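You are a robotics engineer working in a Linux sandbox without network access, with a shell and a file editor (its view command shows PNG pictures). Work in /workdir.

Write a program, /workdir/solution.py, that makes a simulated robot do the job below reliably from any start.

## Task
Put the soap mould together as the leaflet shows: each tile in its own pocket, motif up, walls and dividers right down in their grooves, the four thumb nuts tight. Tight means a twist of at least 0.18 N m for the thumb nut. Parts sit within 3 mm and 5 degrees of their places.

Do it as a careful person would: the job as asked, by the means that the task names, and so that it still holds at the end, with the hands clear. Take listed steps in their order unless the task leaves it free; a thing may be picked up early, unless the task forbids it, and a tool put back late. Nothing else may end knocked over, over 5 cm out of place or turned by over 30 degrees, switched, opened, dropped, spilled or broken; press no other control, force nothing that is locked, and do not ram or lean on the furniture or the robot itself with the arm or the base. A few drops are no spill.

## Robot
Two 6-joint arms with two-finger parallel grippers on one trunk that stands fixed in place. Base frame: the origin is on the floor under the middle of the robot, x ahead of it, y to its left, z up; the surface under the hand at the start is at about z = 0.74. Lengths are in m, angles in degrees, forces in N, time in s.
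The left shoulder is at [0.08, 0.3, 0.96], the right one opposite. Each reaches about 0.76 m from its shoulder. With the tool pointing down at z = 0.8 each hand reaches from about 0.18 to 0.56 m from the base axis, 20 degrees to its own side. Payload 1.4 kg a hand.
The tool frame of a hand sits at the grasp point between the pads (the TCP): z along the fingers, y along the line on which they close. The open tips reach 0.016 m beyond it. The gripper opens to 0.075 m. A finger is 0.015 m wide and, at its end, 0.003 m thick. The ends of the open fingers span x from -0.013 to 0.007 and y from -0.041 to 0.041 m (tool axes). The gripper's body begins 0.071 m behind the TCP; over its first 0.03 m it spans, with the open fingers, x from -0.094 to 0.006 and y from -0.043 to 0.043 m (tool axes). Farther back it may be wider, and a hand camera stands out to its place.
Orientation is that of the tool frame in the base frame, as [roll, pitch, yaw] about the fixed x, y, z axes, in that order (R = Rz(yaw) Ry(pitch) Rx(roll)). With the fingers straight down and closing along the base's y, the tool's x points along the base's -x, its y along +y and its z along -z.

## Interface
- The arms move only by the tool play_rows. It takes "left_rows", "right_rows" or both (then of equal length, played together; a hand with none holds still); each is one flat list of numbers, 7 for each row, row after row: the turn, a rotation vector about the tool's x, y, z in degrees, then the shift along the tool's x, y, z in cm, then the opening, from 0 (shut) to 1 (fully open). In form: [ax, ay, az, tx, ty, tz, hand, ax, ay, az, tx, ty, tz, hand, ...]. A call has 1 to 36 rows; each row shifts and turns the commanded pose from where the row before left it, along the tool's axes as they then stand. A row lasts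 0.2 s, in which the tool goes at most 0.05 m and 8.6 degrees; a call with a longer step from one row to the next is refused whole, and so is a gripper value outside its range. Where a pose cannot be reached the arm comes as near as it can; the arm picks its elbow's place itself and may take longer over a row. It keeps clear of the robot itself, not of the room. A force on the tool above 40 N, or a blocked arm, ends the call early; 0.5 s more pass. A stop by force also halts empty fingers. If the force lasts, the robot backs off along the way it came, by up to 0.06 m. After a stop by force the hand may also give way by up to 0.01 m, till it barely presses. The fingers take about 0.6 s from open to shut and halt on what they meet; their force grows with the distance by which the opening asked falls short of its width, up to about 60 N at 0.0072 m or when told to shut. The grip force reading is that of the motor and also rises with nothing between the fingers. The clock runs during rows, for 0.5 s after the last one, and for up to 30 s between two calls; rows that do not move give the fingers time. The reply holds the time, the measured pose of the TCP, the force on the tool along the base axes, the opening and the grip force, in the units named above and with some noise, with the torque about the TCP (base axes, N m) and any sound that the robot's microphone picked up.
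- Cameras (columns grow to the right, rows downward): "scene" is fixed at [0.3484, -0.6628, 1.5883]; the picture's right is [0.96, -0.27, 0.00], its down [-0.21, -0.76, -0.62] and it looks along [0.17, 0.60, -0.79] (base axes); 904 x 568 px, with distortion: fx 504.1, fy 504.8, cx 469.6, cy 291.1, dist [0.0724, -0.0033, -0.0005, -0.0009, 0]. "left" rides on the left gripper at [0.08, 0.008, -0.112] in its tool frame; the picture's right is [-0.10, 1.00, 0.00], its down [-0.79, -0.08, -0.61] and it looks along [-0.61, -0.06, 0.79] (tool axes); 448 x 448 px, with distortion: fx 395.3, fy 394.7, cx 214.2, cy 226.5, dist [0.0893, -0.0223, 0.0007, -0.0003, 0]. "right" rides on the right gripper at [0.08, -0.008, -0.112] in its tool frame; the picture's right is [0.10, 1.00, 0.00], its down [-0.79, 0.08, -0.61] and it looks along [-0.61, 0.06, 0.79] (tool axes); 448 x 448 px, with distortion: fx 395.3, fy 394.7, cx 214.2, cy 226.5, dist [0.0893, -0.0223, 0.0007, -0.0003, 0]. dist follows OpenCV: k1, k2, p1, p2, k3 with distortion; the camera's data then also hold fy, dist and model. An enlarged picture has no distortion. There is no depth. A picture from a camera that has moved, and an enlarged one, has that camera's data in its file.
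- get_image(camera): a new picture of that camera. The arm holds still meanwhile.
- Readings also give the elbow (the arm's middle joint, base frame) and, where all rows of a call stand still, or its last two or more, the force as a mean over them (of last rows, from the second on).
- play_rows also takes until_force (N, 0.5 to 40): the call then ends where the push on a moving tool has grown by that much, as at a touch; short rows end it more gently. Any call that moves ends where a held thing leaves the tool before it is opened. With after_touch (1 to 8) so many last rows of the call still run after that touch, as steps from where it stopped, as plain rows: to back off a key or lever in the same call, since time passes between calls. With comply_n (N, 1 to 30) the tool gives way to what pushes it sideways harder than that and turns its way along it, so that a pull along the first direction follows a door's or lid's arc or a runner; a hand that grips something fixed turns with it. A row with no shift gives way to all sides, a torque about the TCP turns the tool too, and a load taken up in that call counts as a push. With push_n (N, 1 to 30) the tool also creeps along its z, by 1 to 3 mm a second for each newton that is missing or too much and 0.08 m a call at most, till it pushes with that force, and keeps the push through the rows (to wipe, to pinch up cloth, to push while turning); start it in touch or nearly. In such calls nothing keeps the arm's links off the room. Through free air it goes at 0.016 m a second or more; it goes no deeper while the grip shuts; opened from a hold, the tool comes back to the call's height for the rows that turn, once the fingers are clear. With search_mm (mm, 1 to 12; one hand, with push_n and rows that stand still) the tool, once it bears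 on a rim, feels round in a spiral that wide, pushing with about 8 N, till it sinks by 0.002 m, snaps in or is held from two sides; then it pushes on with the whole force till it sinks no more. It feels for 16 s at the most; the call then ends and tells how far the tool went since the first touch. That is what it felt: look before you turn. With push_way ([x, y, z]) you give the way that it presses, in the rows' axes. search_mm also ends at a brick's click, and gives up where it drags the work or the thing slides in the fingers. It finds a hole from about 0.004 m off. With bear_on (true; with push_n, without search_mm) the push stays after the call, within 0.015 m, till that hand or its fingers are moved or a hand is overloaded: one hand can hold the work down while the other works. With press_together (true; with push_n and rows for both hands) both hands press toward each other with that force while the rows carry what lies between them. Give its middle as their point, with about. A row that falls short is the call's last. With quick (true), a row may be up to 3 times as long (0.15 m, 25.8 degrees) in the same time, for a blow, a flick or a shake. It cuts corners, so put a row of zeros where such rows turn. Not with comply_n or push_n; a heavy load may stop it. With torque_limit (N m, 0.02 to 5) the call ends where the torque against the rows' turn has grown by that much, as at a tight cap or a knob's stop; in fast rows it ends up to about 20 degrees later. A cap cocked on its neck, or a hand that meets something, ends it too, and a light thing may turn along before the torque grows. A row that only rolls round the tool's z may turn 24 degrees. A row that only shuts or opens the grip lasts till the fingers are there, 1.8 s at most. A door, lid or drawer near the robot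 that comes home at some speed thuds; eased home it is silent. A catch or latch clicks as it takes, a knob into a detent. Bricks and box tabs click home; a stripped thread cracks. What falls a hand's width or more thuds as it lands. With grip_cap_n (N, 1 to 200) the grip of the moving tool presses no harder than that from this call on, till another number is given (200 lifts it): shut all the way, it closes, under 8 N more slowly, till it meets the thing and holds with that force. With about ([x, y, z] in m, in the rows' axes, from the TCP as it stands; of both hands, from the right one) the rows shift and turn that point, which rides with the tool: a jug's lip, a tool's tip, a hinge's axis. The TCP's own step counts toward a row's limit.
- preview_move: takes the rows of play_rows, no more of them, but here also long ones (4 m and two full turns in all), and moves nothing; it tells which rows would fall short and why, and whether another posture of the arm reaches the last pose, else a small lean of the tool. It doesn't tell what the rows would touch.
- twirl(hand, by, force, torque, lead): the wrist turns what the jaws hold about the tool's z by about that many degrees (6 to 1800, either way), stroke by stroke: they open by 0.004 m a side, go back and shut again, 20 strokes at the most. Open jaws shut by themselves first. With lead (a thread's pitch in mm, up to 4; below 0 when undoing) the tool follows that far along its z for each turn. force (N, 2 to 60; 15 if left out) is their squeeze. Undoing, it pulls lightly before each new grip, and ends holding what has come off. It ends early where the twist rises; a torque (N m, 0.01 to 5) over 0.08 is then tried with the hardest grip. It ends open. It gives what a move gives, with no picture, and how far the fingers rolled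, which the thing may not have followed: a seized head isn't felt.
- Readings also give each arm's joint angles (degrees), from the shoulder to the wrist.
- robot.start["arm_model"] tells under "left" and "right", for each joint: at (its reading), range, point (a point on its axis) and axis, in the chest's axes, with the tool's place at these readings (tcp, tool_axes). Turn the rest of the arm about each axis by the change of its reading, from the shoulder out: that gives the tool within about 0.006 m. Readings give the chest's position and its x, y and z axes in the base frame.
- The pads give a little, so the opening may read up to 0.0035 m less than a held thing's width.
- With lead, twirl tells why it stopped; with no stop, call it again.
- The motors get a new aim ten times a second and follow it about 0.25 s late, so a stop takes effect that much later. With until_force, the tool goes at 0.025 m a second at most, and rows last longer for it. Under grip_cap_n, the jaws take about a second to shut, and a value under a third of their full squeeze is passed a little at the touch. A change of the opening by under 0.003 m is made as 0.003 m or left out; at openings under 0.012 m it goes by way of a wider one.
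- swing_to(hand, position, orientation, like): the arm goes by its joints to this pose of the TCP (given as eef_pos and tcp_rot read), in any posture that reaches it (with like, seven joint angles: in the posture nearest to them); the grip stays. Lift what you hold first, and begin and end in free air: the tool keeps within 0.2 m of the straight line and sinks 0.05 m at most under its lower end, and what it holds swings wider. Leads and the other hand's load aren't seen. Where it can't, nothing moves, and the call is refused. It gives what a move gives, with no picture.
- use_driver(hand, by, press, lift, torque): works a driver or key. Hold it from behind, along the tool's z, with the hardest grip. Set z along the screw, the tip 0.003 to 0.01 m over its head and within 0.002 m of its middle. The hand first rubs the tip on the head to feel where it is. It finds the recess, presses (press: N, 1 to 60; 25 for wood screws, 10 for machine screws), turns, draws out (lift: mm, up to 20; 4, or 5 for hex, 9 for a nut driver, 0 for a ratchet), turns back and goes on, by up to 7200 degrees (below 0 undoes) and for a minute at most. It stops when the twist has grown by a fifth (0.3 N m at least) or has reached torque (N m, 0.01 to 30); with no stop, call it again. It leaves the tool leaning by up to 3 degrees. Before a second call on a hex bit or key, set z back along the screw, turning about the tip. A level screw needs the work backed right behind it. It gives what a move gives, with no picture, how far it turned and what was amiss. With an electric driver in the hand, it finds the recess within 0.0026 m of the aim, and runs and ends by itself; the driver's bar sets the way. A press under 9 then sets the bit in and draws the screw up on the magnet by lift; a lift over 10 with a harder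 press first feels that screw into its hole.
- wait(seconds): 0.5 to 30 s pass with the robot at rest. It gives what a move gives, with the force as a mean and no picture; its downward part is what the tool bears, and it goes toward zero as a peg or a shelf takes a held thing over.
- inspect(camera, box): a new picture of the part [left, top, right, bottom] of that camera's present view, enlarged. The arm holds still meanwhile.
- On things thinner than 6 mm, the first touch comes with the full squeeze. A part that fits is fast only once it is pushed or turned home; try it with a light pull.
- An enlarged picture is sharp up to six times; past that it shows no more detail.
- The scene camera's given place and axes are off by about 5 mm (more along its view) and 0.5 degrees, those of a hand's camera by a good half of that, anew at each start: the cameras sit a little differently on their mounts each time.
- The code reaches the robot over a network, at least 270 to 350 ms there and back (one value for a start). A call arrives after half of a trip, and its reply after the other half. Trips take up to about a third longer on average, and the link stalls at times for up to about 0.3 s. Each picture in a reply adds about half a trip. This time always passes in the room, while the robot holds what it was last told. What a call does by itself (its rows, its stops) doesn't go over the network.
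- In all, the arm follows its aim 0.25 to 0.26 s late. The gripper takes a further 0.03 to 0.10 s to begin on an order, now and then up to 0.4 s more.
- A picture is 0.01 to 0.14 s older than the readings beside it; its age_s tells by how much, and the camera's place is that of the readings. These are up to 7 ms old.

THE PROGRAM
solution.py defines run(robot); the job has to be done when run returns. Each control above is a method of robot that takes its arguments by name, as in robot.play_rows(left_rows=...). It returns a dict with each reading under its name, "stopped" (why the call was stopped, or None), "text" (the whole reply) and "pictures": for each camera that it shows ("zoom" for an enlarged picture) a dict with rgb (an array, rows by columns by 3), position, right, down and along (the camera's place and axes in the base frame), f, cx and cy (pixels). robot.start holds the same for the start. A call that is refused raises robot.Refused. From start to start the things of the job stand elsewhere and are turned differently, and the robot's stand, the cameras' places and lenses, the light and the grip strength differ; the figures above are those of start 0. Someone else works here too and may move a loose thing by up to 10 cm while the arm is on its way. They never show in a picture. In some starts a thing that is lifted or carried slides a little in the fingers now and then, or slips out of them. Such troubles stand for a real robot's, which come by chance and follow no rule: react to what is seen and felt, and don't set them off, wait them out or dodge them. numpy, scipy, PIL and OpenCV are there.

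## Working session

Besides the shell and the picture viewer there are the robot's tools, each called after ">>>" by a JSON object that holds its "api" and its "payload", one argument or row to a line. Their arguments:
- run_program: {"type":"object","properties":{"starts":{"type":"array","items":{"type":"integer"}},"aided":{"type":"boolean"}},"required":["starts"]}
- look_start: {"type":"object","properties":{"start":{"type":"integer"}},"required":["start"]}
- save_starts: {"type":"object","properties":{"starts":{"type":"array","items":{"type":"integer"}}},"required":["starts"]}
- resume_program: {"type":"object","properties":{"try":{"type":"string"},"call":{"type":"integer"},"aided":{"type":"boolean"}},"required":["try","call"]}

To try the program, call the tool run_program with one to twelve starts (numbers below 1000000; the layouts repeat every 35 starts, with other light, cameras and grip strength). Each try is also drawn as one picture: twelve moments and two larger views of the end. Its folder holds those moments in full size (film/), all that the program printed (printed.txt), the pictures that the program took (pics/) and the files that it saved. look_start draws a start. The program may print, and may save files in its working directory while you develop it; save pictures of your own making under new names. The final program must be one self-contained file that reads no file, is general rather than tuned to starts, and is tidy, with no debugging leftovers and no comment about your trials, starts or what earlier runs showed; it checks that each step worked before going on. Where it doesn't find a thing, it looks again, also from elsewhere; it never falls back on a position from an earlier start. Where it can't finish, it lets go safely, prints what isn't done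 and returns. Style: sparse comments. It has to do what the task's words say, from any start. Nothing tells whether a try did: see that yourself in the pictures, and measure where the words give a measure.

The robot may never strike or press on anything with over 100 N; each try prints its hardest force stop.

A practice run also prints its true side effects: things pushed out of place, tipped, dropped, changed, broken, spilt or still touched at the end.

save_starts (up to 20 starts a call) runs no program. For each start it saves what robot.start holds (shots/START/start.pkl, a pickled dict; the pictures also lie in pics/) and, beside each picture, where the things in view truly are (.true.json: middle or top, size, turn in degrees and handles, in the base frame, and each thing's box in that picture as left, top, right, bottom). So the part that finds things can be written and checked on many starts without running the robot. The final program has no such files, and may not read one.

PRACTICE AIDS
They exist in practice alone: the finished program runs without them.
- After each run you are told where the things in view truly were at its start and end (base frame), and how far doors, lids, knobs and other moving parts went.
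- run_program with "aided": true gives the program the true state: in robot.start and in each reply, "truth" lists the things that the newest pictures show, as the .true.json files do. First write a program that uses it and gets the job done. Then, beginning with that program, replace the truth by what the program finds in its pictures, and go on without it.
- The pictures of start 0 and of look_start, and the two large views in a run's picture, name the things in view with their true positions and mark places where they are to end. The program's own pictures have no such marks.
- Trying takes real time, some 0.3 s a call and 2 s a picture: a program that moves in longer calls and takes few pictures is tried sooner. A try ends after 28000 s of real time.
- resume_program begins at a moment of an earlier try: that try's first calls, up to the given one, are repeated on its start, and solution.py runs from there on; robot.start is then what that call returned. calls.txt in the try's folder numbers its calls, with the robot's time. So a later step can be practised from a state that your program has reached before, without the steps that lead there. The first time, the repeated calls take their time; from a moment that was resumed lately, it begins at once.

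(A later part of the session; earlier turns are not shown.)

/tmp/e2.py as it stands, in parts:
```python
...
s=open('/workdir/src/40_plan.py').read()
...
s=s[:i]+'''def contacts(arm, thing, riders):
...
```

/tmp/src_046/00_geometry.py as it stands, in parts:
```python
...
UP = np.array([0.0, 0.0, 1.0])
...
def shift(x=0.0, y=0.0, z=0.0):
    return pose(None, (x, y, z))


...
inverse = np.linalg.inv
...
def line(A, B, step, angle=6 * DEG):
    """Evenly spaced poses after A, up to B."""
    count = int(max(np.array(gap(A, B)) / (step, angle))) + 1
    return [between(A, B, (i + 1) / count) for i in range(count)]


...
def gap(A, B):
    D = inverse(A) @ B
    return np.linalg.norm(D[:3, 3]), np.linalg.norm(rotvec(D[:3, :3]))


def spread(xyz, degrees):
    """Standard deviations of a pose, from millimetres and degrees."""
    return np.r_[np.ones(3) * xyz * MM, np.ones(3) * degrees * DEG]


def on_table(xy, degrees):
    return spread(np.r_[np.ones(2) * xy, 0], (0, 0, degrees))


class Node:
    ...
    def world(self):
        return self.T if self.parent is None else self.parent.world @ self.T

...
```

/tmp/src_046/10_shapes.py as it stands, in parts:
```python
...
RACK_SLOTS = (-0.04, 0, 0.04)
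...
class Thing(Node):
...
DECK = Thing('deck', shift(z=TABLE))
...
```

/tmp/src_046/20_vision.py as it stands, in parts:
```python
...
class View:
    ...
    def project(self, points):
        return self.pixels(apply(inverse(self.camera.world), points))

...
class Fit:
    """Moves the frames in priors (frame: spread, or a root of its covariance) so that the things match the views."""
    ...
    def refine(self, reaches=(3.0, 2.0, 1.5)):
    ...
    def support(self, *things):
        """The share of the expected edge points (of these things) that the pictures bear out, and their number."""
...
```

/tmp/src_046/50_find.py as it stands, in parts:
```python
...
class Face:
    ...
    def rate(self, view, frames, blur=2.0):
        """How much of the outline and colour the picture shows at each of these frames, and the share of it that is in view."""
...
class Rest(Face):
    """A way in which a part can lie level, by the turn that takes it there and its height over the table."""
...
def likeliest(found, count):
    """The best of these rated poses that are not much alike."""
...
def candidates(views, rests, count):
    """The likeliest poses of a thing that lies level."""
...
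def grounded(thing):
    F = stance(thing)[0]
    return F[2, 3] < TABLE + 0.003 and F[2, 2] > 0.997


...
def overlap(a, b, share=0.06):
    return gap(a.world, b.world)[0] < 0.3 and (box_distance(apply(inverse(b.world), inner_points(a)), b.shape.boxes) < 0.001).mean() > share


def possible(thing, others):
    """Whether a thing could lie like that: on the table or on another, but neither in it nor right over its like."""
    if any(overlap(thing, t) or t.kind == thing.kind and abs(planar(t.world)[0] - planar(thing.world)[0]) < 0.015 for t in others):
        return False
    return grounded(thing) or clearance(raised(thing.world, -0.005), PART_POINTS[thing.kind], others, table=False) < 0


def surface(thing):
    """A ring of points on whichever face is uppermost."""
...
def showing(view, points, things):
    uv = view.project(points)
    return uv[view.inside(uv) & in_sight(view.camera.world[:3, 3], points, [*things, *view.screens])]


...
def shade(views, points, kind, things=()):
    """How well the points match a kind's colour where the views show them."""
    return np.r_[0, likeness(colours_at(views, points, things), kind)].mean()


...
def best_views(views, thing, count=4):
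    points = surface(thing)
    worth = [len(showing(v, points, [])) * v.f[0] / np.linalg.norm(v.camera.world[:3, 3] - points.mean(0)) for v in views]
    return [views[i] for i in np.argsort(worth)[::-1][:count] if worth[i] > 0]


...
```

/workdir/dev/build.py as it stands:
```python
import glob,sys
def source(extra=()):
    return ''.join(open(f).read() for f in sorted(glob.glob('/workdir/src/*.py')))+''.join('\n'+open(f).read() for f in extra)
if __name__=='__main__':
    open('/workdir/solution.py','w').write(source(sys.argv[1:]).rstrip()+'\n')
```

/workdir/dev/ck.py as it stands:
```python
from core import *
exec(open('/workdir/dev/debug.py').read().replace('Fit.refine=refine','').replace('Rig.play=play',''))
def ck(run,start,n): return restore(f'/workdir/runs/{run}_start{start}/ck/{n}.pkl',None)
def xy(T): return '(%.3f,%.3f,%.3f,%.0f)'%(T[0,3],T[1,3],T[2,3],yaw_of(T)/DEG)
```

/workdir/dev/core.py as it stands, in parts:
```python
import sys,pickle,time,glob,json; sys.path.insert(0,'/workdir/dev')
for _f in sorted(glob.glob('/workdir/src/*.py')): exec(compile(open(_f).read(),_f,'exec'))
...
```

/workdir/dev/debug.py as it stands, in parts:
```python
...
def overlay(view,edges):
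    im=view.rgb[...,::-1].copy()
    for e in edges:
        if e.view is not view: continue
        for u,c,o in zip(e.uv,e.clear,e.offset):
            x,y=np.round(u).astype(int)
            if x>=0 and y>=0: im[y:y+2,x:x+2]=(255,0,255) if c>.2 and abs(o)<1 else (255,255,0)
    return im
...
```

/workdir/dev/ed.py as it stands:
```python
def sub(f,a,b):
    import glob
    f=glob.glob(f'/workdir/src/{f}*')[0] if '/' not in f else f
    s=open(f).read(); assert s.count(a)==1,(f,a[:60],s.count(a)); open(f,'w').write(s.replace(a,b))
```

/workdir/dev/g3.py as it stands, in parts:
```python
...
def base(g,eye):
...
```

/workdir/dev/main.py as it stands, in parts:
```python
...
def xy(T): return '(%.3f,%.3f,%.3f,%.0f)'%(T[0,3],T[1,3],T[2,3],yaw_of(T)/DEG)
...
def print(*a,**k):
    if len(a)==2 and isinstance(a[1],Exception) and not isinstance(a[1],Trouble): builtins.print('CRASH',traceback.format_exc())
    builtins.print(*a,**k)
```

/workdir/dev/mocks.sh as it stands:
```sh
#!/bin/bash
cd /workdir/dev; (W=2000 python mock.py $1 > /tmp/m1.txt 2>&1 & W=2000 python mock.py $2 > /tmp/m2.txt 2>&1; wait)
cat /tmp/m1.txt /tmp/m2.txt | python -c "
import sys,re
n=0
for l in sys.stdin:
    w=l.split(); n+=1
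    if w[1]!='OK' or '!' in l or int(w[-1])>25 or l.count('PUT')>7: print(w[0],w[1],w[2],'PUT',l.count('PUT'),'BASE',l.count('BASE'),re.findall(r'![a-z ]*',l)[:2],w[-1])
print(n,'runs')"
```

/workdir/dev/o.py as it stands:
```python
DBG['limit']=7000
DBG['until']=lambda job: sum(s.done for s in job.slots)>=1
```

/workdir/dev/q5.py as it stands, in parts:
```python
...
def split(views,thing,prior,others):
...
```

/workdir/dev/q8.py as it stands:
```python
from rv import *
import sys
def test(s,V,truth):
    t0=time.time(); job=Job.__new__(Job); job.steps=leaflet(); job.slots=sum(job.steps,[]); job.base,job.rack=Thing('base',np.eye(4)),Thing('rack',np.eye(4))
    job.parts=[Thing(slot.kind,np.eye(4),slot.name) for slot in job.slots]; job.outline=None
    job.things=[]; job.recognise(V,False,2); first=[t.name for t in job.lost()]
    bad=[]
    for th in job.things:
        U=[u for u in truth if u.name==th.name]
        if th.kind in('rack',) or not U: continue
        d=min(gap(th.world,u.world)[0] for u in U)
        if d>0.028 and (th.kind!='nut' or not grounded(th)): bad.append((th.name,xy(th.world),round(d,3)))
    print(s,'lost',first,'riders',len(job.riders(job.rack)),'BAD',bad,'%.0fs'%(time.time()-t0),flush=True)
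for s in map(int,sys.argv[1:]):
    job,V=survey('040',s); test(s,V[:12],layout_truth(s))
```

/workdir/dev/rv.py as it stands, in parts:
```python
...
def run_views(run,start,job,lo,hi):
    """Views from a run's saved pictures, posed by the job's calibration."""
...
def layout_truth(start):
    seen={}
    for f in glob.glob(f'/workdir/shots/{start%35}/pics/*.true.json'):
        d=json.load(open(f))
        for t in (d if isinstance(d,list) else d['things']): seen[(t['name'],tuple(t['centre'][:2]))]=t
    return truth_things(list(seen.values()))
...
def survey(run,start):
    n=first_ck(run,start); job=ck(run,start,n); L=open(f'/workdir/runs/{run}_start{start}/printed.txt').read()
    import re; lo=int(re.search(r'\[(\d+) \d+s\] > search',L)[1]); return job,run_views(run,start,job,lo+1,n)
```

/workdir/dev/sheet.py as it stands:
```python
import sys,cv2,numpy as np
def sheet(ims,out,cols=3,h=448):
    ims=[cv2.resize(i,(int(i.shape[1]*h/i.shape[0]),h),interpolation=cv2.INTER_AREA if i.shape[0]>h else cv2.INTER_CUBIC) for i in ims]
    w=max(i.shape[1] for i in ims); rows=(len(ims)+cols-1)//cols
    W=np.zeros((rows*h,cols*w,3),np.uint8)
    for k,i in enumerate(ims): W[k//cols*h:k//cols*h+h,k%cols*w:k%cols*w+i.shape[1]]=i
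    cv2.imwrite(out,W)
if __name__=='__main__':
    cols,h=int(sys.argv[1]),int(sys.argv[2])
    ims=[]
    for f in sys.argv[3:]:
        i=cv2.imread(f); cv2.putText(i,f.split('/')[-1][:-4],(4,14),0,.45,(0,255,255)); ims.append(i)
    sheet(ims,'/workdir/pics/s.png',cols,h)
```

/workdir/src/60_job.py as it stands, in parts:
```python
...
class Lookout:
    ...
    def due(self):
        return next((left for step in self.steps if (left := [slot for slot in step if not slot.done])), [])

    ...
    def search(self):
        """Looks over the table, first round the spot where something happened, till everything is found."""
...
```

View /workdir/pics/s.png

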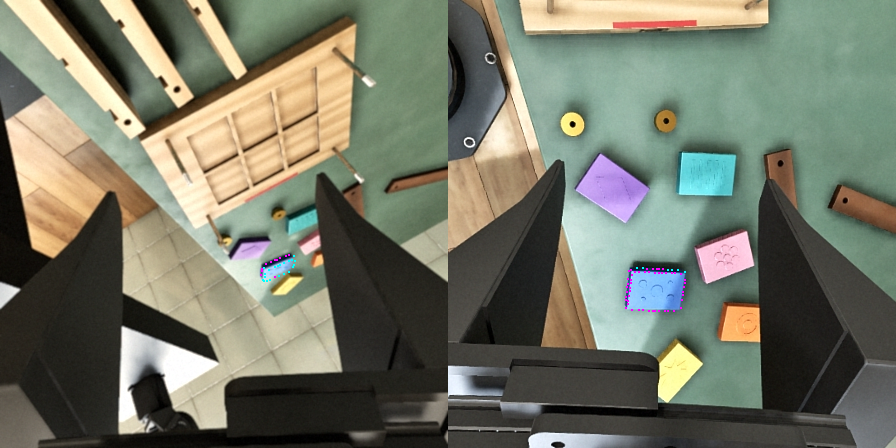

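```bash
cd /workdir && PYTHONPATH=dev python - <<'E'
from ed import sub
sub('50',"""def examine(views""",'''def coloured(views, thing, others):
    """Whether the views show a thing's colour on it; only by that does a tile differ from an empty pocket."""
    own, wood = (shade(best_views(views, thing), surface(thing), kind, others) for kind in (thing.kind, 'base'))
    return own > 0.25 and (thing.kind != 'tile' or grounded(thing) or own > wood + 0.1)


def examine(views''')
sub('50',"value > 0.64 and shade(best_views(views, trial), surface(trial), part.kind, known) > 0.25 and","value > 0.64 and coloured(views, trial, known) and")
sub('50',"if shade(best_views(views, trial), surface(trial), kind, known + found) > 0.25:","if coloured(views, trial, known + found):")
sub('60',"clear = [v for v in views if len(showing(v, surface(thing), others)) >= 18]","clear = [v for v in views if len(showing(v, surface(thing), others)) >= 18 and gap(v.camera.world, thing.world)[0] < 0.62]")
E
cat > dev/q21.py <<'E'
from rv import *
job,V=survey('046',117); print([v.n for v in V])
truth=layout_truth(117); D=[t for t in job.parts if 'divider' in t.kind]; T0=job.rack.T
known=[t for t in job.things if t not in D and t is not job.rack]
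riders=[Thing(k,shift(y=y,z=0.006),parent=job.rack) for k,y in zip(('long divider','cross divider','cross divider'),RACK_SLOTS[::-1])]
print([xy(r.world) for r in riders])
for n in (12,15,18,22):
    W=V[:n][-20:]; job.rack.T=T0
    for r,y in zip(riders,RACK_SLOTS[::-1]): r.T=shift(y=y,z=0.006)
    print(n,[v.n for v in best_views(W,job.rack)],'%.2f'%examine(W,job.rack,on_table((6,2),1.5),known,riders,True),xy(job.rack.T))
    print('  cands',[xy(T) for T in candidates(W,[Rest('rack')],3)],[xy(T) for T in candidates(W,[Rest(t.kind,height=0.006) for t in D[:2]],6)])
ims=[]
for v in best_views(V[:12],job.rack)+best_views(V[-20:],job.rack):
    f=Fit([v],[job.rack]+riders,{v.camera:v.doubt},known); f.search().refine(); uv=v.project(job.rack.T[:3,3]); im=overlay(v,f.edges,2)
    x,y=np.clip((uv*2).astype(int),160,896-160); ims.append(im[y-160:y+160,x-160:x+160]); print(v.n,'%.2f/%d'%f.support(),['%.2f/%d'%f.support(t) for t in [job.rack]+riders])
cv2.imwrite('/workdir/pics/s.png',np.vstack([np.hstack(ims[:4]),np.hstack(ims[4:])]))
E
cd dev && time python q21.py
```

```text
[36, 38, 40, 42, 44, 46, 48, 51, 53, 55, 57, 59, 62, 64, 67, 70, 73, 75, 78, 81, 83, 85, 88, 90, 92, 95]
['(0.644,0.207,0.746,101)', '(0.683,0.215,0.746,101)', '(0.723,0.222,0.746,101)']
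12 [57, 59, 38, 53] 0.77 (0.685,0.215,0.740,101)
  cands ['(0.209,0.151,0.740,0)', '(0.204,0.150,0.740,90)', '(0.209,0.264,0.740,2)'] ['(0.869,0.048,0.746,88)', '(0.869,0.014,0.746,-92)', '(0.871,0.061,0.746,-92)', '(0.871,0.070,0.746,88)', '(0.872,0.079,0.746,88)', '(0.869,0.005,0.746,-92)']
15 [57, 59, 38, 53] 0.76 (0.685,0.215,0.740,101)
  cands ['(0.209,0.151,0.740,0)', '(0.515,-0.028,0.740,-24)', '(0.507,-0.030,0.740,-113)'] ['(0.869,0.048,0.746,88)', '(0.869,0.014,0.746,-92)', '(0.871,0.061,0.746,-92)', '(0.871,0.070,0.746,88)', '(0.872,0.079,0.746,88)', '(0.869,0.005,0.746,-92)']
18 [57, 75, 59, 73] 0.78 (0.687,0.216,0.740,101)
  cands ['(0.209,0.151,0.740,0)', '(0.513,-0.027,0.740,-23)', '(0.507,-0.030,0.740,-113)'] ['(0.869,0.048,0.746,88)', '(0.870,0.056,0.746,88)', '(0.871,0.076,0.746,88)', '(0.871,0.068,0.746,88)', '(0.869,0.005,0.746,-92)', '(0.869,0.014,0.746,-92)']
22 [57, 75, 85, 59] 0.76 (0.684,0.215,0.740,101)
  cands ['(0.210,-0.433,0.740,-1)', '(0.210,-0.497,0.740,-0)', '(0.210,-0.453,0.740,180)'] ['(0.870,0.056,0.746,88)', '(0.869,0.048,0.746,88)', '(0.871,0.084,0.746,-92)', '(0.867,-0.003,0.746,-92)', '(0.871,0.096,0.746,-92)', '(0.867,-0.011,0.746,-92)']Traceback (most recent call last):
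  File "/workdir/dev/q21.py", line 14, in <module>
    f=Fit([v],[job.rack]+riders,{v.camera:v.doubt},known); f.search().refine(); uv=v.project(job.rack.T[:3,3]); im=overlay(v,f.edges,2)
                                                                                                                   ~~~~~~~^^^^^^^^^^^^^
TypeError: overlay() takes 2 positional arguments but 3 were given

real	0m14.064s
user	0m17.514s
sys	0m0.132s
```

View /workdir/pics/s.png

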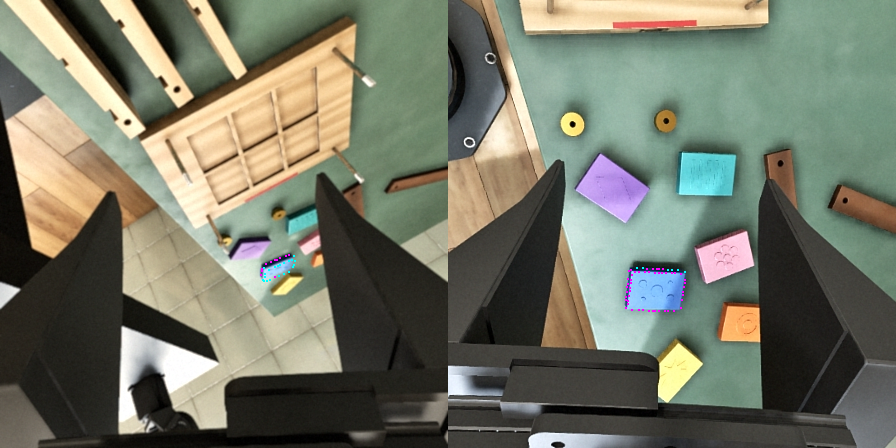

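```bash
cd /workdir && PYTHONPATH=dev python - <<'E'
from ed import sub
sub('50','''    """The best of these rated poses that are not much alike."""
    best, ends = [], np.array([(0.07, 0, 0.02, 1), (-0.07, 0, 0.02, 1)]).T
    for value, T in found:
        if value < 0.08 or len(best) == count:
            break
        if not any(min(abs(T @ ends - other @ ends[:, ::k]).max() for k in (1, -1)) < 0.008 for other in best):
            best.append(T)
''','''    """The best of these rated poses that are not much alike; at most three along one line."""
    best, ends = [], np.array([(0.07, 0, 0.02, 1), (-0.07, 0, 0.02, 1)]).T
    for value, T in found:
        if value < 0.08 or len(best) == count:
            break
        in_line = [off for other in best if abs((off := inverse(other) @ T @ ends)[1]).max() < 0.008 and abs(off[2] - 0.02).max() < 0.008]
        if len(in_line) < 3 and not any(abs(off[0].mean()) < 0.008 for off in in_line):
            best.append(T)
''')
E
cat > dev/q21.py <<'E'
from rv import *
job,V=survey('046',117)
D=[t for t in job.parts if 'divider' in t.kind]; T0=job.rack.T
known=[t for t in job.things if t not in D and t is not job.rack]
for n in (12,):
    W=V[:n][-20:]
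    print('  cands',[xy(T) for T in candidates(W,[Rest('rack')],12)],'\n',[xy(T) for T in candidates(W,[Rest(t.kind,height=0.006) for t in D[:2]],24)])
ims=[]
for v in best_views(V[:12],job.rack):
    uv=v.project(job.rack.T[:3,3]); im=cv2.resize(v.rgb[...,::-1],None,fx=2,fy=2)
    for l in v.lines: cv2.line(im,*[tuple(int(a) for a in p*2) for p in l],(255,0,255),1)
    x,y=np.clip((uv*2).astype(int),200,896-200); ims.append(im[y-200:y+200,x-200:x+200])
cv2.imwrite('/workdir/pics/s.png',np.hstack(ims[:4]))
E
cd dev && time python q21.py
```

```text
  cands ['(0.209,0.151,0.740,0)', '(0.204,0.150,0.740,90)', '(0.209,0.264,0.740,2)', '(0.529,-0.101,0.740,67)', '(0.471,0.608,0.740,180)', '(0.541,-0.075,0.740,66)', '(0.507,-0.030,0.740,-113)', '(0.338,0.606,0.740,-1)', '(0.513,-0.027,0.740,-23)', '(0.861,-0.092,0.740,-51)', '(0.854,-0.091,0.740,-141)', '(0.210,0.237,0.740,-0)'] 
 ['(0.869,0.048,0.746,88)', '(0.869,0.014,0.746,-92)', '(0.871,0.061,0.746,-92)', '(0.805,-0.076,0.746,37)', '(0.821,-0.067,0.746,34)', '(0.811,-0.071,0.746,37)', '(0.838,-0.052,0.746,39)', '(0.805,0.121,0.746,-133)', '(0.692,0.207,0.746,-79)', '(0.811,0.128,0.746,47)', '(0.688,0.217,0.746,101)', '(0.901,-0.247,0.746,20)', '(0.891,-0.250,0.746,-160)', '(0.799,0.115,0.746,-133)', '(0.909,-0.244,0.746,20)', '(0.813,-0.279,0.746,-167)', '(0.729,0.224,0.746,101)', '(0.728,0.232,0.746,101)', '(0.649,0.209,0.746,101)', '(0.906,-0.238,0.746,88)', '(0.729,0.214,0.746,-79)', '(0.686,0.226,0.746,101)', '(0.651,0.200,0.746,101)', '(0.906,-0.229,0.746,88)']
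real	0m1.682s
user	0m1.680s
sys	0m0.105s
```

View /workdir/pics/s.png

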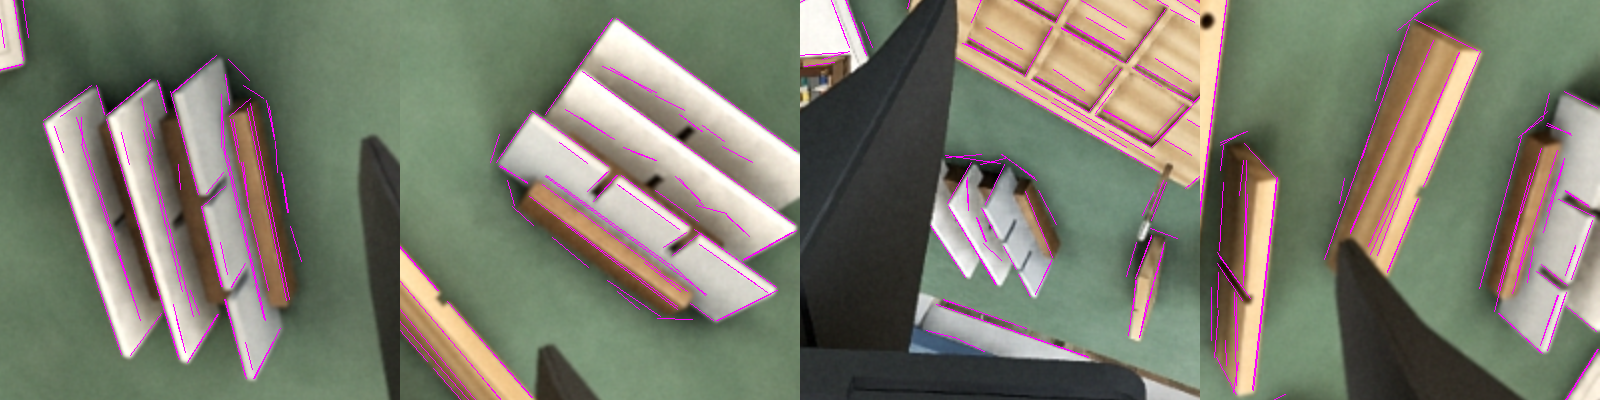

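```bash
cd /workdir && PYTHONPATH=dev python - <<'E'
from ed import sub
sub('50','''def candidates(views, rests, count):''','''def rating(views, face, frames, blur=2.0):
    value, share = sum((face.rate(view, frames, blur) for view in views), np.zeros((2, len(frames))))
    return value / (share + 0.7)


def candidates(views, rests, count):''')
sub('50','''        value, share = sum((rest.rate(view, frames) for view in views), np.zeros((2, len(frames))))
        found += zip(value / (share + 0.7), frames @ rest.T)
''','''        found += zip(rating(views, rest, frames), frames @ rest.T)
''')
sub('50','''        value, share = sum((face.rate(view, frames, 4.0) for view in views), np.zeros((2, len(frames))))
        found += sorted(zip(value / (share + 0.7), frames @ into), key=lambda option: -option[0])[:4]
''','''        found += sorted(zip(rating(views, face, frames, 4.0), frames @ into), key=lambda option: -option[0])[:4]
''')
sub('50','''    poses = candidates(views, [Rest('rack')], 3)
    for T in candidates(views, [Rest(t.kind, height=0.006) for t in dividers[:2]], 6):
        poses += [T @ shift(y=-y, z=-0.006) for y in RACK_SLOTS]
''','''    top, edges = Rest('rack'), [Rest(kind, height=0.006) for kind in ('cross divider', 'long divider')]
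    places = [shift(y=y, z=0.006) for y in RACK_SLOTS]
    poses = candidates(views, [top], 12) + [T @ inverse(place) for T in candidates(views, edges, 40) for place in places]
    poses = np.array([T for T in poses if not any(overlap(Thing('rack', T), t) for t in [DECK, *known])]).reshape(-1, 4, 4)
    worth = rating(views, top, poses @ inverse(top.T)) * (3 - len(dividers) / 2)
    worth += sum(rating(views, edges[0], poses @ place @ inverse(edges[0].T)) for place in places) * bool(dividers)
    poses = likeliest(sorted(zip(worth, poses), key=lambda option: -option[0]), 14)
''')
sub('50',"for T in poses if not any(overlap(Thing('rack', T), t) for t in known) for slots in fillings]","for T in poses for slots in fillings]")
E
sed -i "s/for s in map(int,sys.argv\[1:\]):/for r,s in (a.split(':') for a in sys.argv[1:]):/; s/job,V=survey('040',s); test(s,V\[:12\],layout_truth(s))/s=int(s); job,V=survey(r,s); test(s,V[:12],layout_truth(s))/" dev/q8.py
cd dev; nproc; (timeout 560 python q8.py 046:117 041:78 041:76 041:84 041:91 041:99 041:73 041:90 > /tmp/a.txt 2>&1 &  timeout 560 python q8.py 041:96 041:102 041:110 042:106 042:107 042:109 042:112 042:114 042:115 042:116 > /tmp/b.txt 2>&1; wait); cat /tmp/a.txt /tmp/b.txt
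```

```text
2
117 lost [] riders 3 BAD [] 46s
78 lost ['blue', 'long wall', 'nut'] riders 3 BAD [] 50s
76 lost ['yellow', 'purple', 'blue', 'long wall', 'nut'] riders 3 BAD [] 38s
84 lost ['yellow'] riders 3 BAD [] 43s
91 lost ['purple'] riders 3 BAD [('cross divider', '(0.679,0.308,0.746,-95)', np.float64(0.028)), ('teal', '(0.552,-0.234,0.740,7)', np.float64(0.028)), ('bar', '(0.734,0.047,0.740,69)', np.float64(0.03)), ('bar', '(0.689,-0.248,0.740,-141)', np.float64(0.034))] 45s
99 lost ['yellow', 'nut'] riders 3 BAD [] 39s
73 lost [] riders 3 BAD [] 50s
90 lost [] riders 3 BAD [] 43s
96 lost [] riders 3 BAD [] 43s
102 lost ['nut', 'nut'] riders 3 BAD [] 53s
110 lost ['nut', 'nut', 'nut'] riders 3 BAD [] 39s
106 lost [] riders 3 BAD [] 45s
107 lost [] riders 3 BAD [] 45s
109 lost ['long wall', 'nut'] riders 3 BAD [] 40s
112 lost ['yellow', 'purple', 'blue'] riders 3 BAD [] 47s
114 lost ['nut', 'nut'] riders 3 BAD [] 44s
115 lost ['yellow'] riders 3 BAD [] 14s
116 lost [] riders 3 BAD [] 14s
```

```bash
cd /workdir && PYTHONPATH=dev python - <<'E'
from ed import sub
sub('50',"""        in_line = [off for other in best if abs((off := inverse(other) @ T @ ends)[1]).max() < 0.008 and abs(off[2] - 0.02).max() < 0.008]
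        if len(in_line) < 3 and not any(abs(off[0].mean()) < 0.008 for off in in_line):
""","""        offsets = [(inverse(other) @ T @ ends)[:3] - UP[:, None] * 0.02 for other in best]
        in_line = [abs(off[0].mean()) for off in offsets if abs(off[1:]).max() < 0.008 and abs(off[0].mean()) < 0.1]
        if len(in_line) < 3 and min(in_line, default=1) > 0.008:
""")
E
for s in 041_start76 042_start112 041_start78 041_start110; do grep -a -m1 -A1 "> search" runs/$s/printed.txt | cut -c1-40; done
mkdir -p /tmp/old && cp dev/*.py /tmp/old/ && sed -i "s#/workdir/src/#/tmp/src_046/#; s#sys.path.insert(0,'/workdir/dev')##; s#; *\$##" /tmp/old/core.py && cd /tmp/old && python q8.py 041:76 042:112 041:78 041:110
```

```text
[32 56s] > search
[94 224s]   found rack(0.547,0.110,0.740
[43 75s] > search
[84 210s]   found rack(0.500,0.229,0.740
[32 55s] > search
[65 160s]   found rack(0.537,0.231,0.740
[32 50s] > search
[65 155s]   found rack(0.608,0.217,0.740
76 lost ['yellow', 'purple', 'blue', 'long wall', 'nut'] riders 3 BAD [] 13s
112 lost ['yellow', 'purple', 'blue'] riders 3 BAD [] 15s
78 lost ['blue', 'long wall', 'nut'] riders 3 BAD [] 15s
110 lost ['nut', 'nut', 'nut'] riders 3 BAD [] 14s
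```

```bash
cd /workdir/dev && cat > q22.py <<'E'
from rv import *
def probe(job,V,label):
    out=[]
    for slot in job.slots:
        if slot.part and slot.part.parent is job.base: continue
        trial=Thing(slot.kind,job.base.world@slot.poses[0]); val=examine(V,trial,spread((1,1,3),0.7),job.things)
        out.append('%s %.2f %d%d'%(slot.name,val,coloured(V,trial,job.things),possible(trial,job.things)))
    print(label,' | '.join(out),flush=True)
job=ck('046',117,95); V=run_views('046',117,job,167,222); job.base.T=ck('046',117,222).base.T
probe(job,V[:6],'117a'); probe(job,V[-20:],'117b')
import re
for run,s in (('042',109),('042',112),('042',114),('042',116),('042',106),('042',99)):
    L=open(f'/workdir/runs/{run}_start{s}/printed.txt').read(); cks=sorted(int(f.split('/')[-1][:-4]) for f in glob.glob(f'/workdir/runs/{run}_start{s}/ck/*.pkl'))
    for a,b in re.findall(r'\[(\d+) \d+s\] > search(?:.|\n)*?\[(\d+) \d+s\]   found',L)[1:8]:
        a,b=int(a),int(b); n=[c for c in cks if c>=b]
        if not n or n[0]>b+1: continue
        job=ck(run,s,n[0]); V=run_views(run,s,job,a+1,b)
        if job.base in job.things and best_views(V,job.base):
            job.slots=[x for x in job.due() if not x.part]; probe(job,V,f'{s}@{b}')
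E
timeout 570 python q22.py
```

```text
117a yellow 0.91 01 | orange 0.89 01 | pink 0.89 01 | teal 0.92 01 | purple 0.88 01 | blue 0.92 01 | long wall 0.48 10 | long wall 0.47 11 | end wall 0.28 11 | end wall 0.33 10 | long divider 0.47 01 | cross divider 0.39 00 | cross divider 0.68 00 | bar 0.30 01 | bar 0.45 10 | nut 0.17 01 | nut 0.16 01 | nut 0.20 01 | nut 0.10 01
117b yellow 0.89 01 | orange 0.90 01 | pink 0.89 01 | teal 0.90 01 | purple 0.89 01 | blue 0.90 01 | long wall 0.32 11 | long wall 0.35 11 | end wall 0.28 11 | end wall 0.36 11 | long divider 0.44 00 | cross divider 0.45 01 | cross divider 0.29 00 | bar 0.28 01 | bar 0.39 11 | nut 0.22 11 | nut 0.14 01 | nut 0.18 01 | nut 0.11 01
109@530 long divider 0.00 01
109@728 nut 0.20 01 | nut 0.12 01 | nut 0.00 01 | nut 0.00 01
109@753 nut 0.22 01 | nut 0.21 01 | nut 0.12 01 | nut 0.16 01
109@969 nut 0.00 01
109@1000 nut 0.00 01
112@452 long divider 0.56 01
112@537 cross divider 0.00 01
112@733 nut 0.00 01 | nut 0.19 01 | nut 0.00 01
114@349 long wall 0.21 11
114@506 long divider 0.08 01
114@552 cross divider 0.37 01 | cross divider 0.13 01
114@603 cross divider 0.69 01
114@937 nut 0.10 01
116@94 yellow 0.81 00 | orange 0.87 01 | pink 0.78 00 | teal 0.88 01 | purple 0.90 01 | blue 0.78 01
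116@119 yellow 0.94 01 | orange 0.88 01 | pink 0.94 01 | teal 0.94 01 | purple 0.89 01 | blue 0.84 01
116@386 long wall 0.24 01 | long wall 0.37 11
116@437 long wall 0.00 01
116@641 cross divider 0.41 01
106@219 teal 0.82 01 | purple 0.86 00 | blue 0.77 00
106@360 long wall 0.31 11
106@449 end wall 0.07 01
106@582 cross divider 0.00 01
106@810 nut 0.00 01 | nut 0.03 01 | nut 0.23 01
106@1019 nut 0.10 01
99@277 purple 0.00 01 | blue 0.63 01
99@536 cross divider 0.00 01 | cross divider 0.24 01
99@565 cross divider 0.04 11 | cross divider 0.21 01
99@576 cross divider 0.00 01 | cross divider 0.00 01
99@703 bar 0.00 01
99@719 bar 0.00 01
```

```bash
cd /workdir && timeout 500 bash dev/mocks.sh "$(seq 0 2 34)" "$(seq 1 2 33)" 2>&1 | cut -c1-140 | tail -40; echo "DBG['limit']=7000" > dev/o.py; python dev/build.py dev/debug.py dev/main.py dev/o.py; rm -rf /tmp/src_048; cp -r src /tmp/src_048; python -m pyflakes solution.py 2>/dev/null | head
```

```text
19 OK 23s PUT 5 BASE 1 ['!no hand can bring the nut to its place ', '!no hand can bring the nut to its place '] 6
21 OK 31s PUT 4 BASE 2 ['!no hand can bring the bar to its place '] 5
35 runs
```

>>> {"api": "run_program", "payload": {
  "starts": [152,153,155,156,157,158,159,162,163,165]
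}}

```text
start 152: the program ran to its end; ended at 2429 s after 1269 calls; force stops 0; side effects: none; picture: runs/048_start152/film.png
truly, at the start (base frame, m): mould base middle [0.567, -0.09, 0.786], turned -24.0 degrees; pink motif tile middle [0.467, -0.397, 0.747], turned -86.0 degrees; yellow motif tile middle [0.365, -0.532, 0.747], turned 122.0 degrees; teal motif tile middle [0.461, -0.286, 0.747], turned -106.0 degrees; purple motif tile middle [0.346, -0.276, 0.747], turned -138.0 degrees; orange motif tile middle [0.48, -0.5, 0.747], turned 68.0 degrees; blue motif tile middle [0.368, -0.412, 0.747], turned -110.0 degrees; long wall middle [0.33, 0.249, 0.765], turned 91.0 degrees; end wall middle [0.435, 0.194, 0.765], turned 97.0 degrees; cross divider middle [0.692, 0.224, 0.771], turned -79.0 degrees; clamp bar middle [0.56, -0.38, 0.745], turned -90.0 degrees; long wall middle [0.381, 0.248, 0.765], turned 93.0 degrees; end wall middle [0.519, 0.261, 0.765], turned -93.0 degrees; cross divider middle [0.732, 0.231, 0.771], turned -79.0 degrees; clamp bar middle [0.719, -0.414, 0.745], turned -33.0 degrees; long divider middle [0.653, 0.216, 0.771], turned -79.0 degrees
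truly, at the end (base frame, m): mould base middle [0.43, -0.022, 0.786], turned 2.0 degrees; pink motif tile middle [0.372, 0.014, 0.762], turned 2.0 degrees; yellow motif tile middle [0.428, 0.017, 0.762], turned -178.0 degrees; teal motif tile middle [0.486, 0.018, 0.762], turned 2.0 degrees; orange motif tile middle [0.431, -0.061, 0.762], turned -178.0 degrees; blue motif tile middle [0.489, -0.058, 0.762], turned 2.0 degrees; long wall middle [0.433, -0.106, 0.785], turned 2.0 degrees; cross divider middle [0.402, -0.024, 0.785], turned 92.0 degrees; clamp bar middle [0.327, -0.026, 0.815], turned 92.0 degrees; long wall middle [0.427, 0.061, 0.785], turned -178.0 degrees; end wall middle [0.519, -0.019, 0.785], turned 92.0 degrees; cross divider middle [0.459, -0.021, 0.785], turned -88.0 degrees; clamp bar middle [0.535, -0.019, 0.815], turned 92.0 degrees; long divider middle [0.431, -0.023, 0.785], turned 2.0 degrees; thumb nut middle [0.537, -0.102, 0.827], turned 101.0 degrees; thumb nut middle [0.531, 0.065, 0.827], turned -70.0 degrees
w by the amount asked; the commanded pose is now the measured one
[1265 3417s] TEXT ["right joints allow a turn about the tool's z of: [190.0, -40.0]", 'stopped in row 4 (right hand): the torque grew by the amount asked; the commanded pose is now the measured one']
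[1265 3417s]   twist True 0.45 [0.07, -0.05, -0.05] w 24.2 52.4
The mould is put together.
[1269 3423s] END 19 done; MB 275 cpu 298
                                                                                                                                                                                                                                                                                                                                                                                                                                                                                                                                                                                                                                                                                                                                                                                                                                                                                                                                                                                                                                                                                                                                                                                                                                                                                                                                                                                                                                                                                                                                                                                                                                                                                                                                                                                                                                                                                                                                                                                                                                                                                                                                                                                    .

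start 153: the program ran to its end; ended at 2597 s after 1220 calls; force stops 0; side effects: sm nut3 on the floor; picture: runs/048_start153/film.png
truly, at the start (base frame, m): mould base middle [0.585, 0.02, 0.786], turned -9.0 degrees; pink motif tile middle [0.472, -0.322, 0.747], turned -66.0 degrees; yellow motif tile middle [0.333, -0.492, 0.747], turned -111.0 degrees; teal motif tile middle [0.519, -0.191, 0.747], turned -106.0 degrees; purple motif tile middle [0.399, -0.135, 0.747], turned 1.0 degrees; orange motif tile middle [0.449, -0.5, 0.747], turned 41.0 degrees; blue motif tile middle [0.358, -0.331, 0.747], turned -87.0 degrees; long wall middle [0.333, 0.254, 0.765], turned -92.0 degrees; end wall middle [0.441, 0.293, 0.765], turned 99.0 degrees; cross divider middle [0.633, 0.265, 0.771], turned -84.0 degrees; clamp bar middle [0.661, -0.464, 0.745], turned 121.0 degrees; long wall middle [0.39, 0.293, 0.765], turned 90.0 degrees; end wall middle [0.503, 0.282, 0.765], turned -98.0 degrees; cross divider middle [0.672, 0.269, 0.771], turned -84.0 degrees; clamp bar middle [0.661, -0.234, 0.745], turned 100.0 degrees; long divider middle [0.593, 0.26, 0.771], turned -84.0 degrees
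truly, at the end (base frame, m): mould base middle [0.434, 0.007, 0.786], turned 4.0 degrees; pink motif tile middle [0.374, 0.041, 0.762], turned 4.0 degrees; yellow motif tile middle [0.432, 0.045, 0.762], turned 4.0 degrees; teal motif tile middle [0.489, 0.049, 0.762], turned 4.0 degrees; purple motif tile middle [0.381, -0.036, 0.762], turned 4.0 degrees; orange motif tile middle [0.437, -0.032, 0.762], turned -176.0 degrees; blue motif tile middle [0.494, -0.028, 0.762], turned 4.0 degrees; long wall middle [0.429, 0.09, 0.785], turned -176.0 degrees; end wall middle [0.346, 0.0, 0.785], turned -86.0 degrees; cross divider middle [0.463, 0.009, 0.785], turned 94.0 degrees; clamp bar middle [0.331, 0.0, 0.815], turned -86.0 degrees; long wall middle [0.441, -0.077, 0.785], turned 4.0 degrees; end wall middle [0.524, 0.012, 0.785], turned 94.0 degrees; cross divider middle [0.407, 0.004, 0.785], turned 94.0 degrees; clamp bar middle [0.538, 0.013, 0.815], turned -86.0 degrees; long divider middle [0.435, 0.006, 0.785], turned -176.0 degrees
 the nut to its place
[1219 3042s] > recover
[1219 3042s] > arrange
[1219 3046s] > return_rack
[1219 3046s] > bring nut(0.426,0.045,0.772,94) slot nut
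[1219 3046s] > draw_near nut(0.426,0.045,0.772,94)
[1219 3048s] > stand_up nut(0.426,0.045,0.772,94)
Trouble: no hand can bring the nut to its place
[1219 3049s] > recover
Not done: nut is not in its place
[1220 3064s] END 18 done; MB 288 cpu 347
                                                                                                                                                                                                                                                                                                                                                                                                                                                                                                                                                                                                                                                                                                                                                                                                                                                                                                                                                                                                                                                                                                                                                                                                                                                                                                                                                                                                                                                                                                                                                                                                                                                                                                                                                                                                                                                                                                                                                                                                                                                                                                                                                                                    .

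start 155: the program ran to its end; ended at 2416 s after 1240 calls; force stops 0; side effects: none; picture: runs/048_start155/film.png
truly, at the start (base frame, m): mould base middle [0.5, -0.027, 0.786], turned -177.0 degrees; pink motif tile middle [0.489, -0.376, 0.747], turned -126.0 degrees; yellow motif tile middle [0.311, -0.525, 0.747], turned 166.0 degrees; teal motif tile middle [0.521, -0.194, 0.747], turned -149.0 degrees; purple motif tile middle [0.335, -0.206, 0.747], turned -102.0 degrees; orange motif tile middle [0.484, -0.473, 0.747], turned -106.0 degrees; blue motif tile middle [0.362, -0.413, 0.747], turned -167.0 degrees; long wall middle [0.286, 0.304, 0.765], turned -83.0 degrees; end wall middle [0.497, 0.317, 0.765], turned 87.0 degrees; cross divider middle [0.593, 0.288, 0.771], turned -85.0 degrees; clamp bar middle [0.679, -0.341, 0.745], turned -90.0 degrees; long wall middle [0.343, 0.262, 0.765], turned 94.0 degrees; end wall middle [0.446, 0.218, 0.765], turned -86.0 degrees; cross divider middle [0.632, 0.292, 0.771], turned -85.0 degrees; clamp bar middle [0.587, -0.366, 0.745], turned 77.0 degrees; long divider middle [0.553, 0.285, 0.771], turned -85.0 degrees
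truly, at the end (base frame, m): mould base middle [0.414, -0.036, 0.786], turned -178.0 degrees; teal motif tile middle [0.358, -0.076, 0.762], turned 2.0 degrees; purple motif tile middle [0.471, 0.005, 0.762], turned 2.0 degrees; orange motif tile middle [0.413, 0.003, 0.762], turned 2.0 degrees; blue motif tile middle [0.357, 0.002, 0.762], turned 2.0 degrees; end wall middle [0.504, -0.033, 0.785], turned 92.0 degrees; cross divider middle [0.443, -0.035, 0.785], turned 91.0 degrees; clamp bar middle [0.517, -0.033, 0.815], turned -88.0 degrees; long wall middle [0.413, 0.048, 0.785], turned -178.0 degrees; cross divider middle [0.387, -0.037, 0.785], turned -88.0 degrees; clamp bar middle [0.311, -0.039, 0.815], turned 92.0 degrees; long divider middle [0.415, -0.036, 0.785], turned 2.0 degrees; thumb nut middle [0.516, 0.051, 0.827], turned 132.0 degrees; thumb nut middle [0.308, 0.045, 0.827], turned 57.0 degrees; thumb nut middle [0.521, -0.116, 0.827], turned -38.0 degrees; divider block middle [0.6, 0.295, 0.75], turned -94.0 degrees
 grew by the amount asked; the commanded pose is now the measured one
[1236 3258s] TEXT ["left joints allow a turn about the tool's z of: [220.0, -20.0]", 'stopped in row 5 (left hand): the torque grew by the amount asked; the commanded pose is now the measured one']
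[1236 3258s]   twist True 0.45 [0.12, 0.1, -0.04] w 23.4 55.1
The mould is put together.
[1240 3267s] END 19 done; MB 262 cpu 229
                                                                                                                                                                                                                                                                                                                                                                                                                                                                                                                                                                                                                                                                                                                                                                                                                                                                                                                                                                                                                                                                                                                                                                                                                                                                                                                                                                                                                                                                                                                                                                                                                                                                                                                                                                                                                                                                                                                                                                                                                                                                                                                                                                                    .

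start 156: the program ran to its end; ended at 2390 s after 1143 calls; force stops 0; side effects: none; picture: runs/048_start156/film.png
truly, at the start (base frame, m): mould base middle [0.483, -0.148, 0.786], turned -180.0 degrees; pink motif tile middle [0.428, -0.458, 0.747], turned 44.0 degrees; yellow motif tile middle [0.335, -0.615, 0.747], turned -32.0 degrees; teal motif tile middle [0.398, -0.373, 0.747], turned -95.0 degrees; purple motif tile middle [0.291, -0.326, 0.747], turned 5.0 degrees; orange motif tile middle [0.468, -0.613, 0.747], turned 101.0 degrees; blue motif tile middle [0.311, -0.485, 0.747], turned -121.0 degrees; long wall middle [0.271, 0.211, 0.765], turned -90.0 degrees; end wall middle [0.317, 0.143, 0.765], turned 87.0 degrees; cross divider middle [0.542, 0.203, 0.771], turned -84.0 degrees; clamp bar middle [0.67, -0.429, 0.745], turned -69.0 degrees; long wall middle [0.357, 0.201, 0.765], turned 91.0 degrees; end wall middle [0.419, 0.091, 0.765], turned -93.0 degrees; cross divider middle [0.582, 0.207, 0.771], turned -84.0 degrees; clamp bar middle [0.549, -0.448, 0.745], turned 108.0 degrees; long divider middle [0.502, 0.199, 0.771], turned -84.0 degrees
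truly, at the end (base frame, m): mould base middle [0.393, -0.049, 0.786], turned -179.0 degrees; pink motif tile middle [0.452, -0.086, 0.762], turned -179.0 degrees; yellow motif tile middle [0.395, -0.087, 0.762], turned -179.0 degrees; teal motif tile middle [0.337, -0.089, 0.762], turned 1.0 degrees; orange motif tile middle [0.393, -0.01, 0.762], turned -179.0 degrees; blue motif tile middle [0.336, -0.012, 0.762], turned -179.0 degrees; long wall middle [0.396, -0.133, 0.785], turned 1.0 degrees; end wall middle [0.305, -0.05, 0.785], turned -89.0 degrees; cross divider middle [0.423, -0.048, 0.785], turned -89.0 degrees; long wall middle [0.392, 0.034, 0.785], turned -179.0 degrees; cross divider middle [0.366, -0.05, 0.785], turned -89.0 degrees; clamp bar middle [0.289, -0.05, 0.815], turned -89.0 degrees; long divider middle [0.394, -0.049, 0.785], turned 1.0 degrees; thumb nut middle [0.288, 0.032, 0.827], turned 110.0 degrees; thumb nut middle [0.499, -0.13, 0.827], turned -144.0 degrees; thumb nut middle [0.291, -0.135, 0.827], turned -112.0 degrees
grew by the amount asked; the commanded pose is now the measured one
[1139 3082s] TEXT ["left joints allow a turn about the tool's z of: [210.0, -30.0]", 'stopped in row 8 (left hand): the torque grew by the amount asked; the commanded pose is now the measured one']
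[1139 3082s]   twist True 0.45 [-0.25, -0.13, 0.0] w 23.5 52.0
The mould is put together.
[1143 3088s] END 19 done; MB 277 cpu 279
                                                                                                                                                                                                                                                                                                                                                                                                                                                                                                                                                                                                                                                                                                                                                                                                                                                                                                                                                                                                                                                                                                                                                                                                                                                                                                                                                                                                                                                                                                                                                                                                                                                                                                                                                                                                                                                                                                                                                                                                                                                                                                                                                                                    .

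start 157: the program ran to its end; ended at 1855 s after 1023 calls; force stops 0; side effects: none; picture: runs/048_start157/film.png
truly, at the start (base frame, m): mould base middle [0.57, -0.024, 0.786], turned 93.0 degrees; pink motif tile middle [0.572, -0.249, 0.747], turned -88.0 degrees; yellow motif tile middle [0.356, -0.437, 0.747], turned -77.0 degrees; teal motif tile middle [0.484, -0.236, 0.747], turned -92.0 degrees; purple motif tile middle [0.369, -0.17, 0.747], turned 26.0 degrees; orange motif tile middle [0.477, -0.349, 0.747], turned -100.0 degrees; blue motif tile middle [0.371, -0.343, 0.747], turned -116.0 degrees; long wall middle [0.325, 0.345, 0.765], turned -75.0 degrees; end wall middle [0.449, 0.235, 0.765], turned 90.0 degrees; cross divider middle [0.601, 0.228, 0.771], turned -84.0 degrees; clamp bar middle [0.574, -0.417, 0.745], turned -85.0 degrees; long wall middle [0.39, 0.27, 0.765], turned 90.0 degrees; end wall middle [0.514, 0.247, 0.765], turned -87.0 degrees; cross divider middle [0.641, 0.232, 0.771], turned -84.0 degrees; clamp bar middle [0.719, -0.314, 0.745], turned 44.0 degrees; long divider middle [0.561, 0.223, 0.771], turned -84.0 degrees
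truly, at the end (base frame, m): mould base middle [0.402, -0.025, 0.786], turned 93.0 degrees; pink motif tile middle [0.367, -0.084, 0.762], turned -87.0 degrees; yellow motif tile middle [0.364, -0.027, 0.762], turned -87.0 degrees; teal motif tile middle [0.361, 0.031, 0.762], turned -87.0 degrees; purple motif tile middle [0.444, -0.08, 0.762], turned 93.0 degrees; orange motif tile middle [0.441, -0.023, 0.762], turned -87.0 degrees; blue motif tile middle [0.438, 0.034, 0.762], turned -87.0 degrees; long wall middle [0.318, -0.029, 0.785], turned -87.0 degrees; end wall middle [0.399, 0.064, 0.785], turned -177.0 degrees; cross divider middle [0.405, -0.053, 0.785], turned 3.0 degrees; clamp bar middle [0.396, 0.079, 0.815], turned 3.0 degrees; long wall middle [0.486, -0.021, 0.785], turned 93.0 degrees; end wall middle [0.408, -0.114, 0.785], turned 3.0 degrees; cross divider middle [0.402, 0.004, 0.785], turned 3.0 degrees; clamp bar middle [0.408, -0.129, 0.815], turned 3.0 degrees; long divider middle [0.403, -0.025, 0.785], turned -87.0 degrees
 base 0.83/4 [-1.5  1.8  0.   0.   0.  -0.2] [-0.1 -0.1 -0.4  0.   0.  -0. ]
[1016 2561s]   twist True 0.45 [-0.02, 0.02, 0.07] w 24.0 59.6
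[1017 2569s]   twist True 0.45 [-0.09, -0.07, 0.03] w 23.8 60.3
[1018 2578s]   twist True 0.45 [0.12, -0.01, 0.19] w 23.8 60.1
[1019 2590s]   twist True 0.45 [0.09, -0.26, 0.55] w 23.2 60.2
The mould is put together.
[1023 2596s] END 19 done; MB 260 cpu 176
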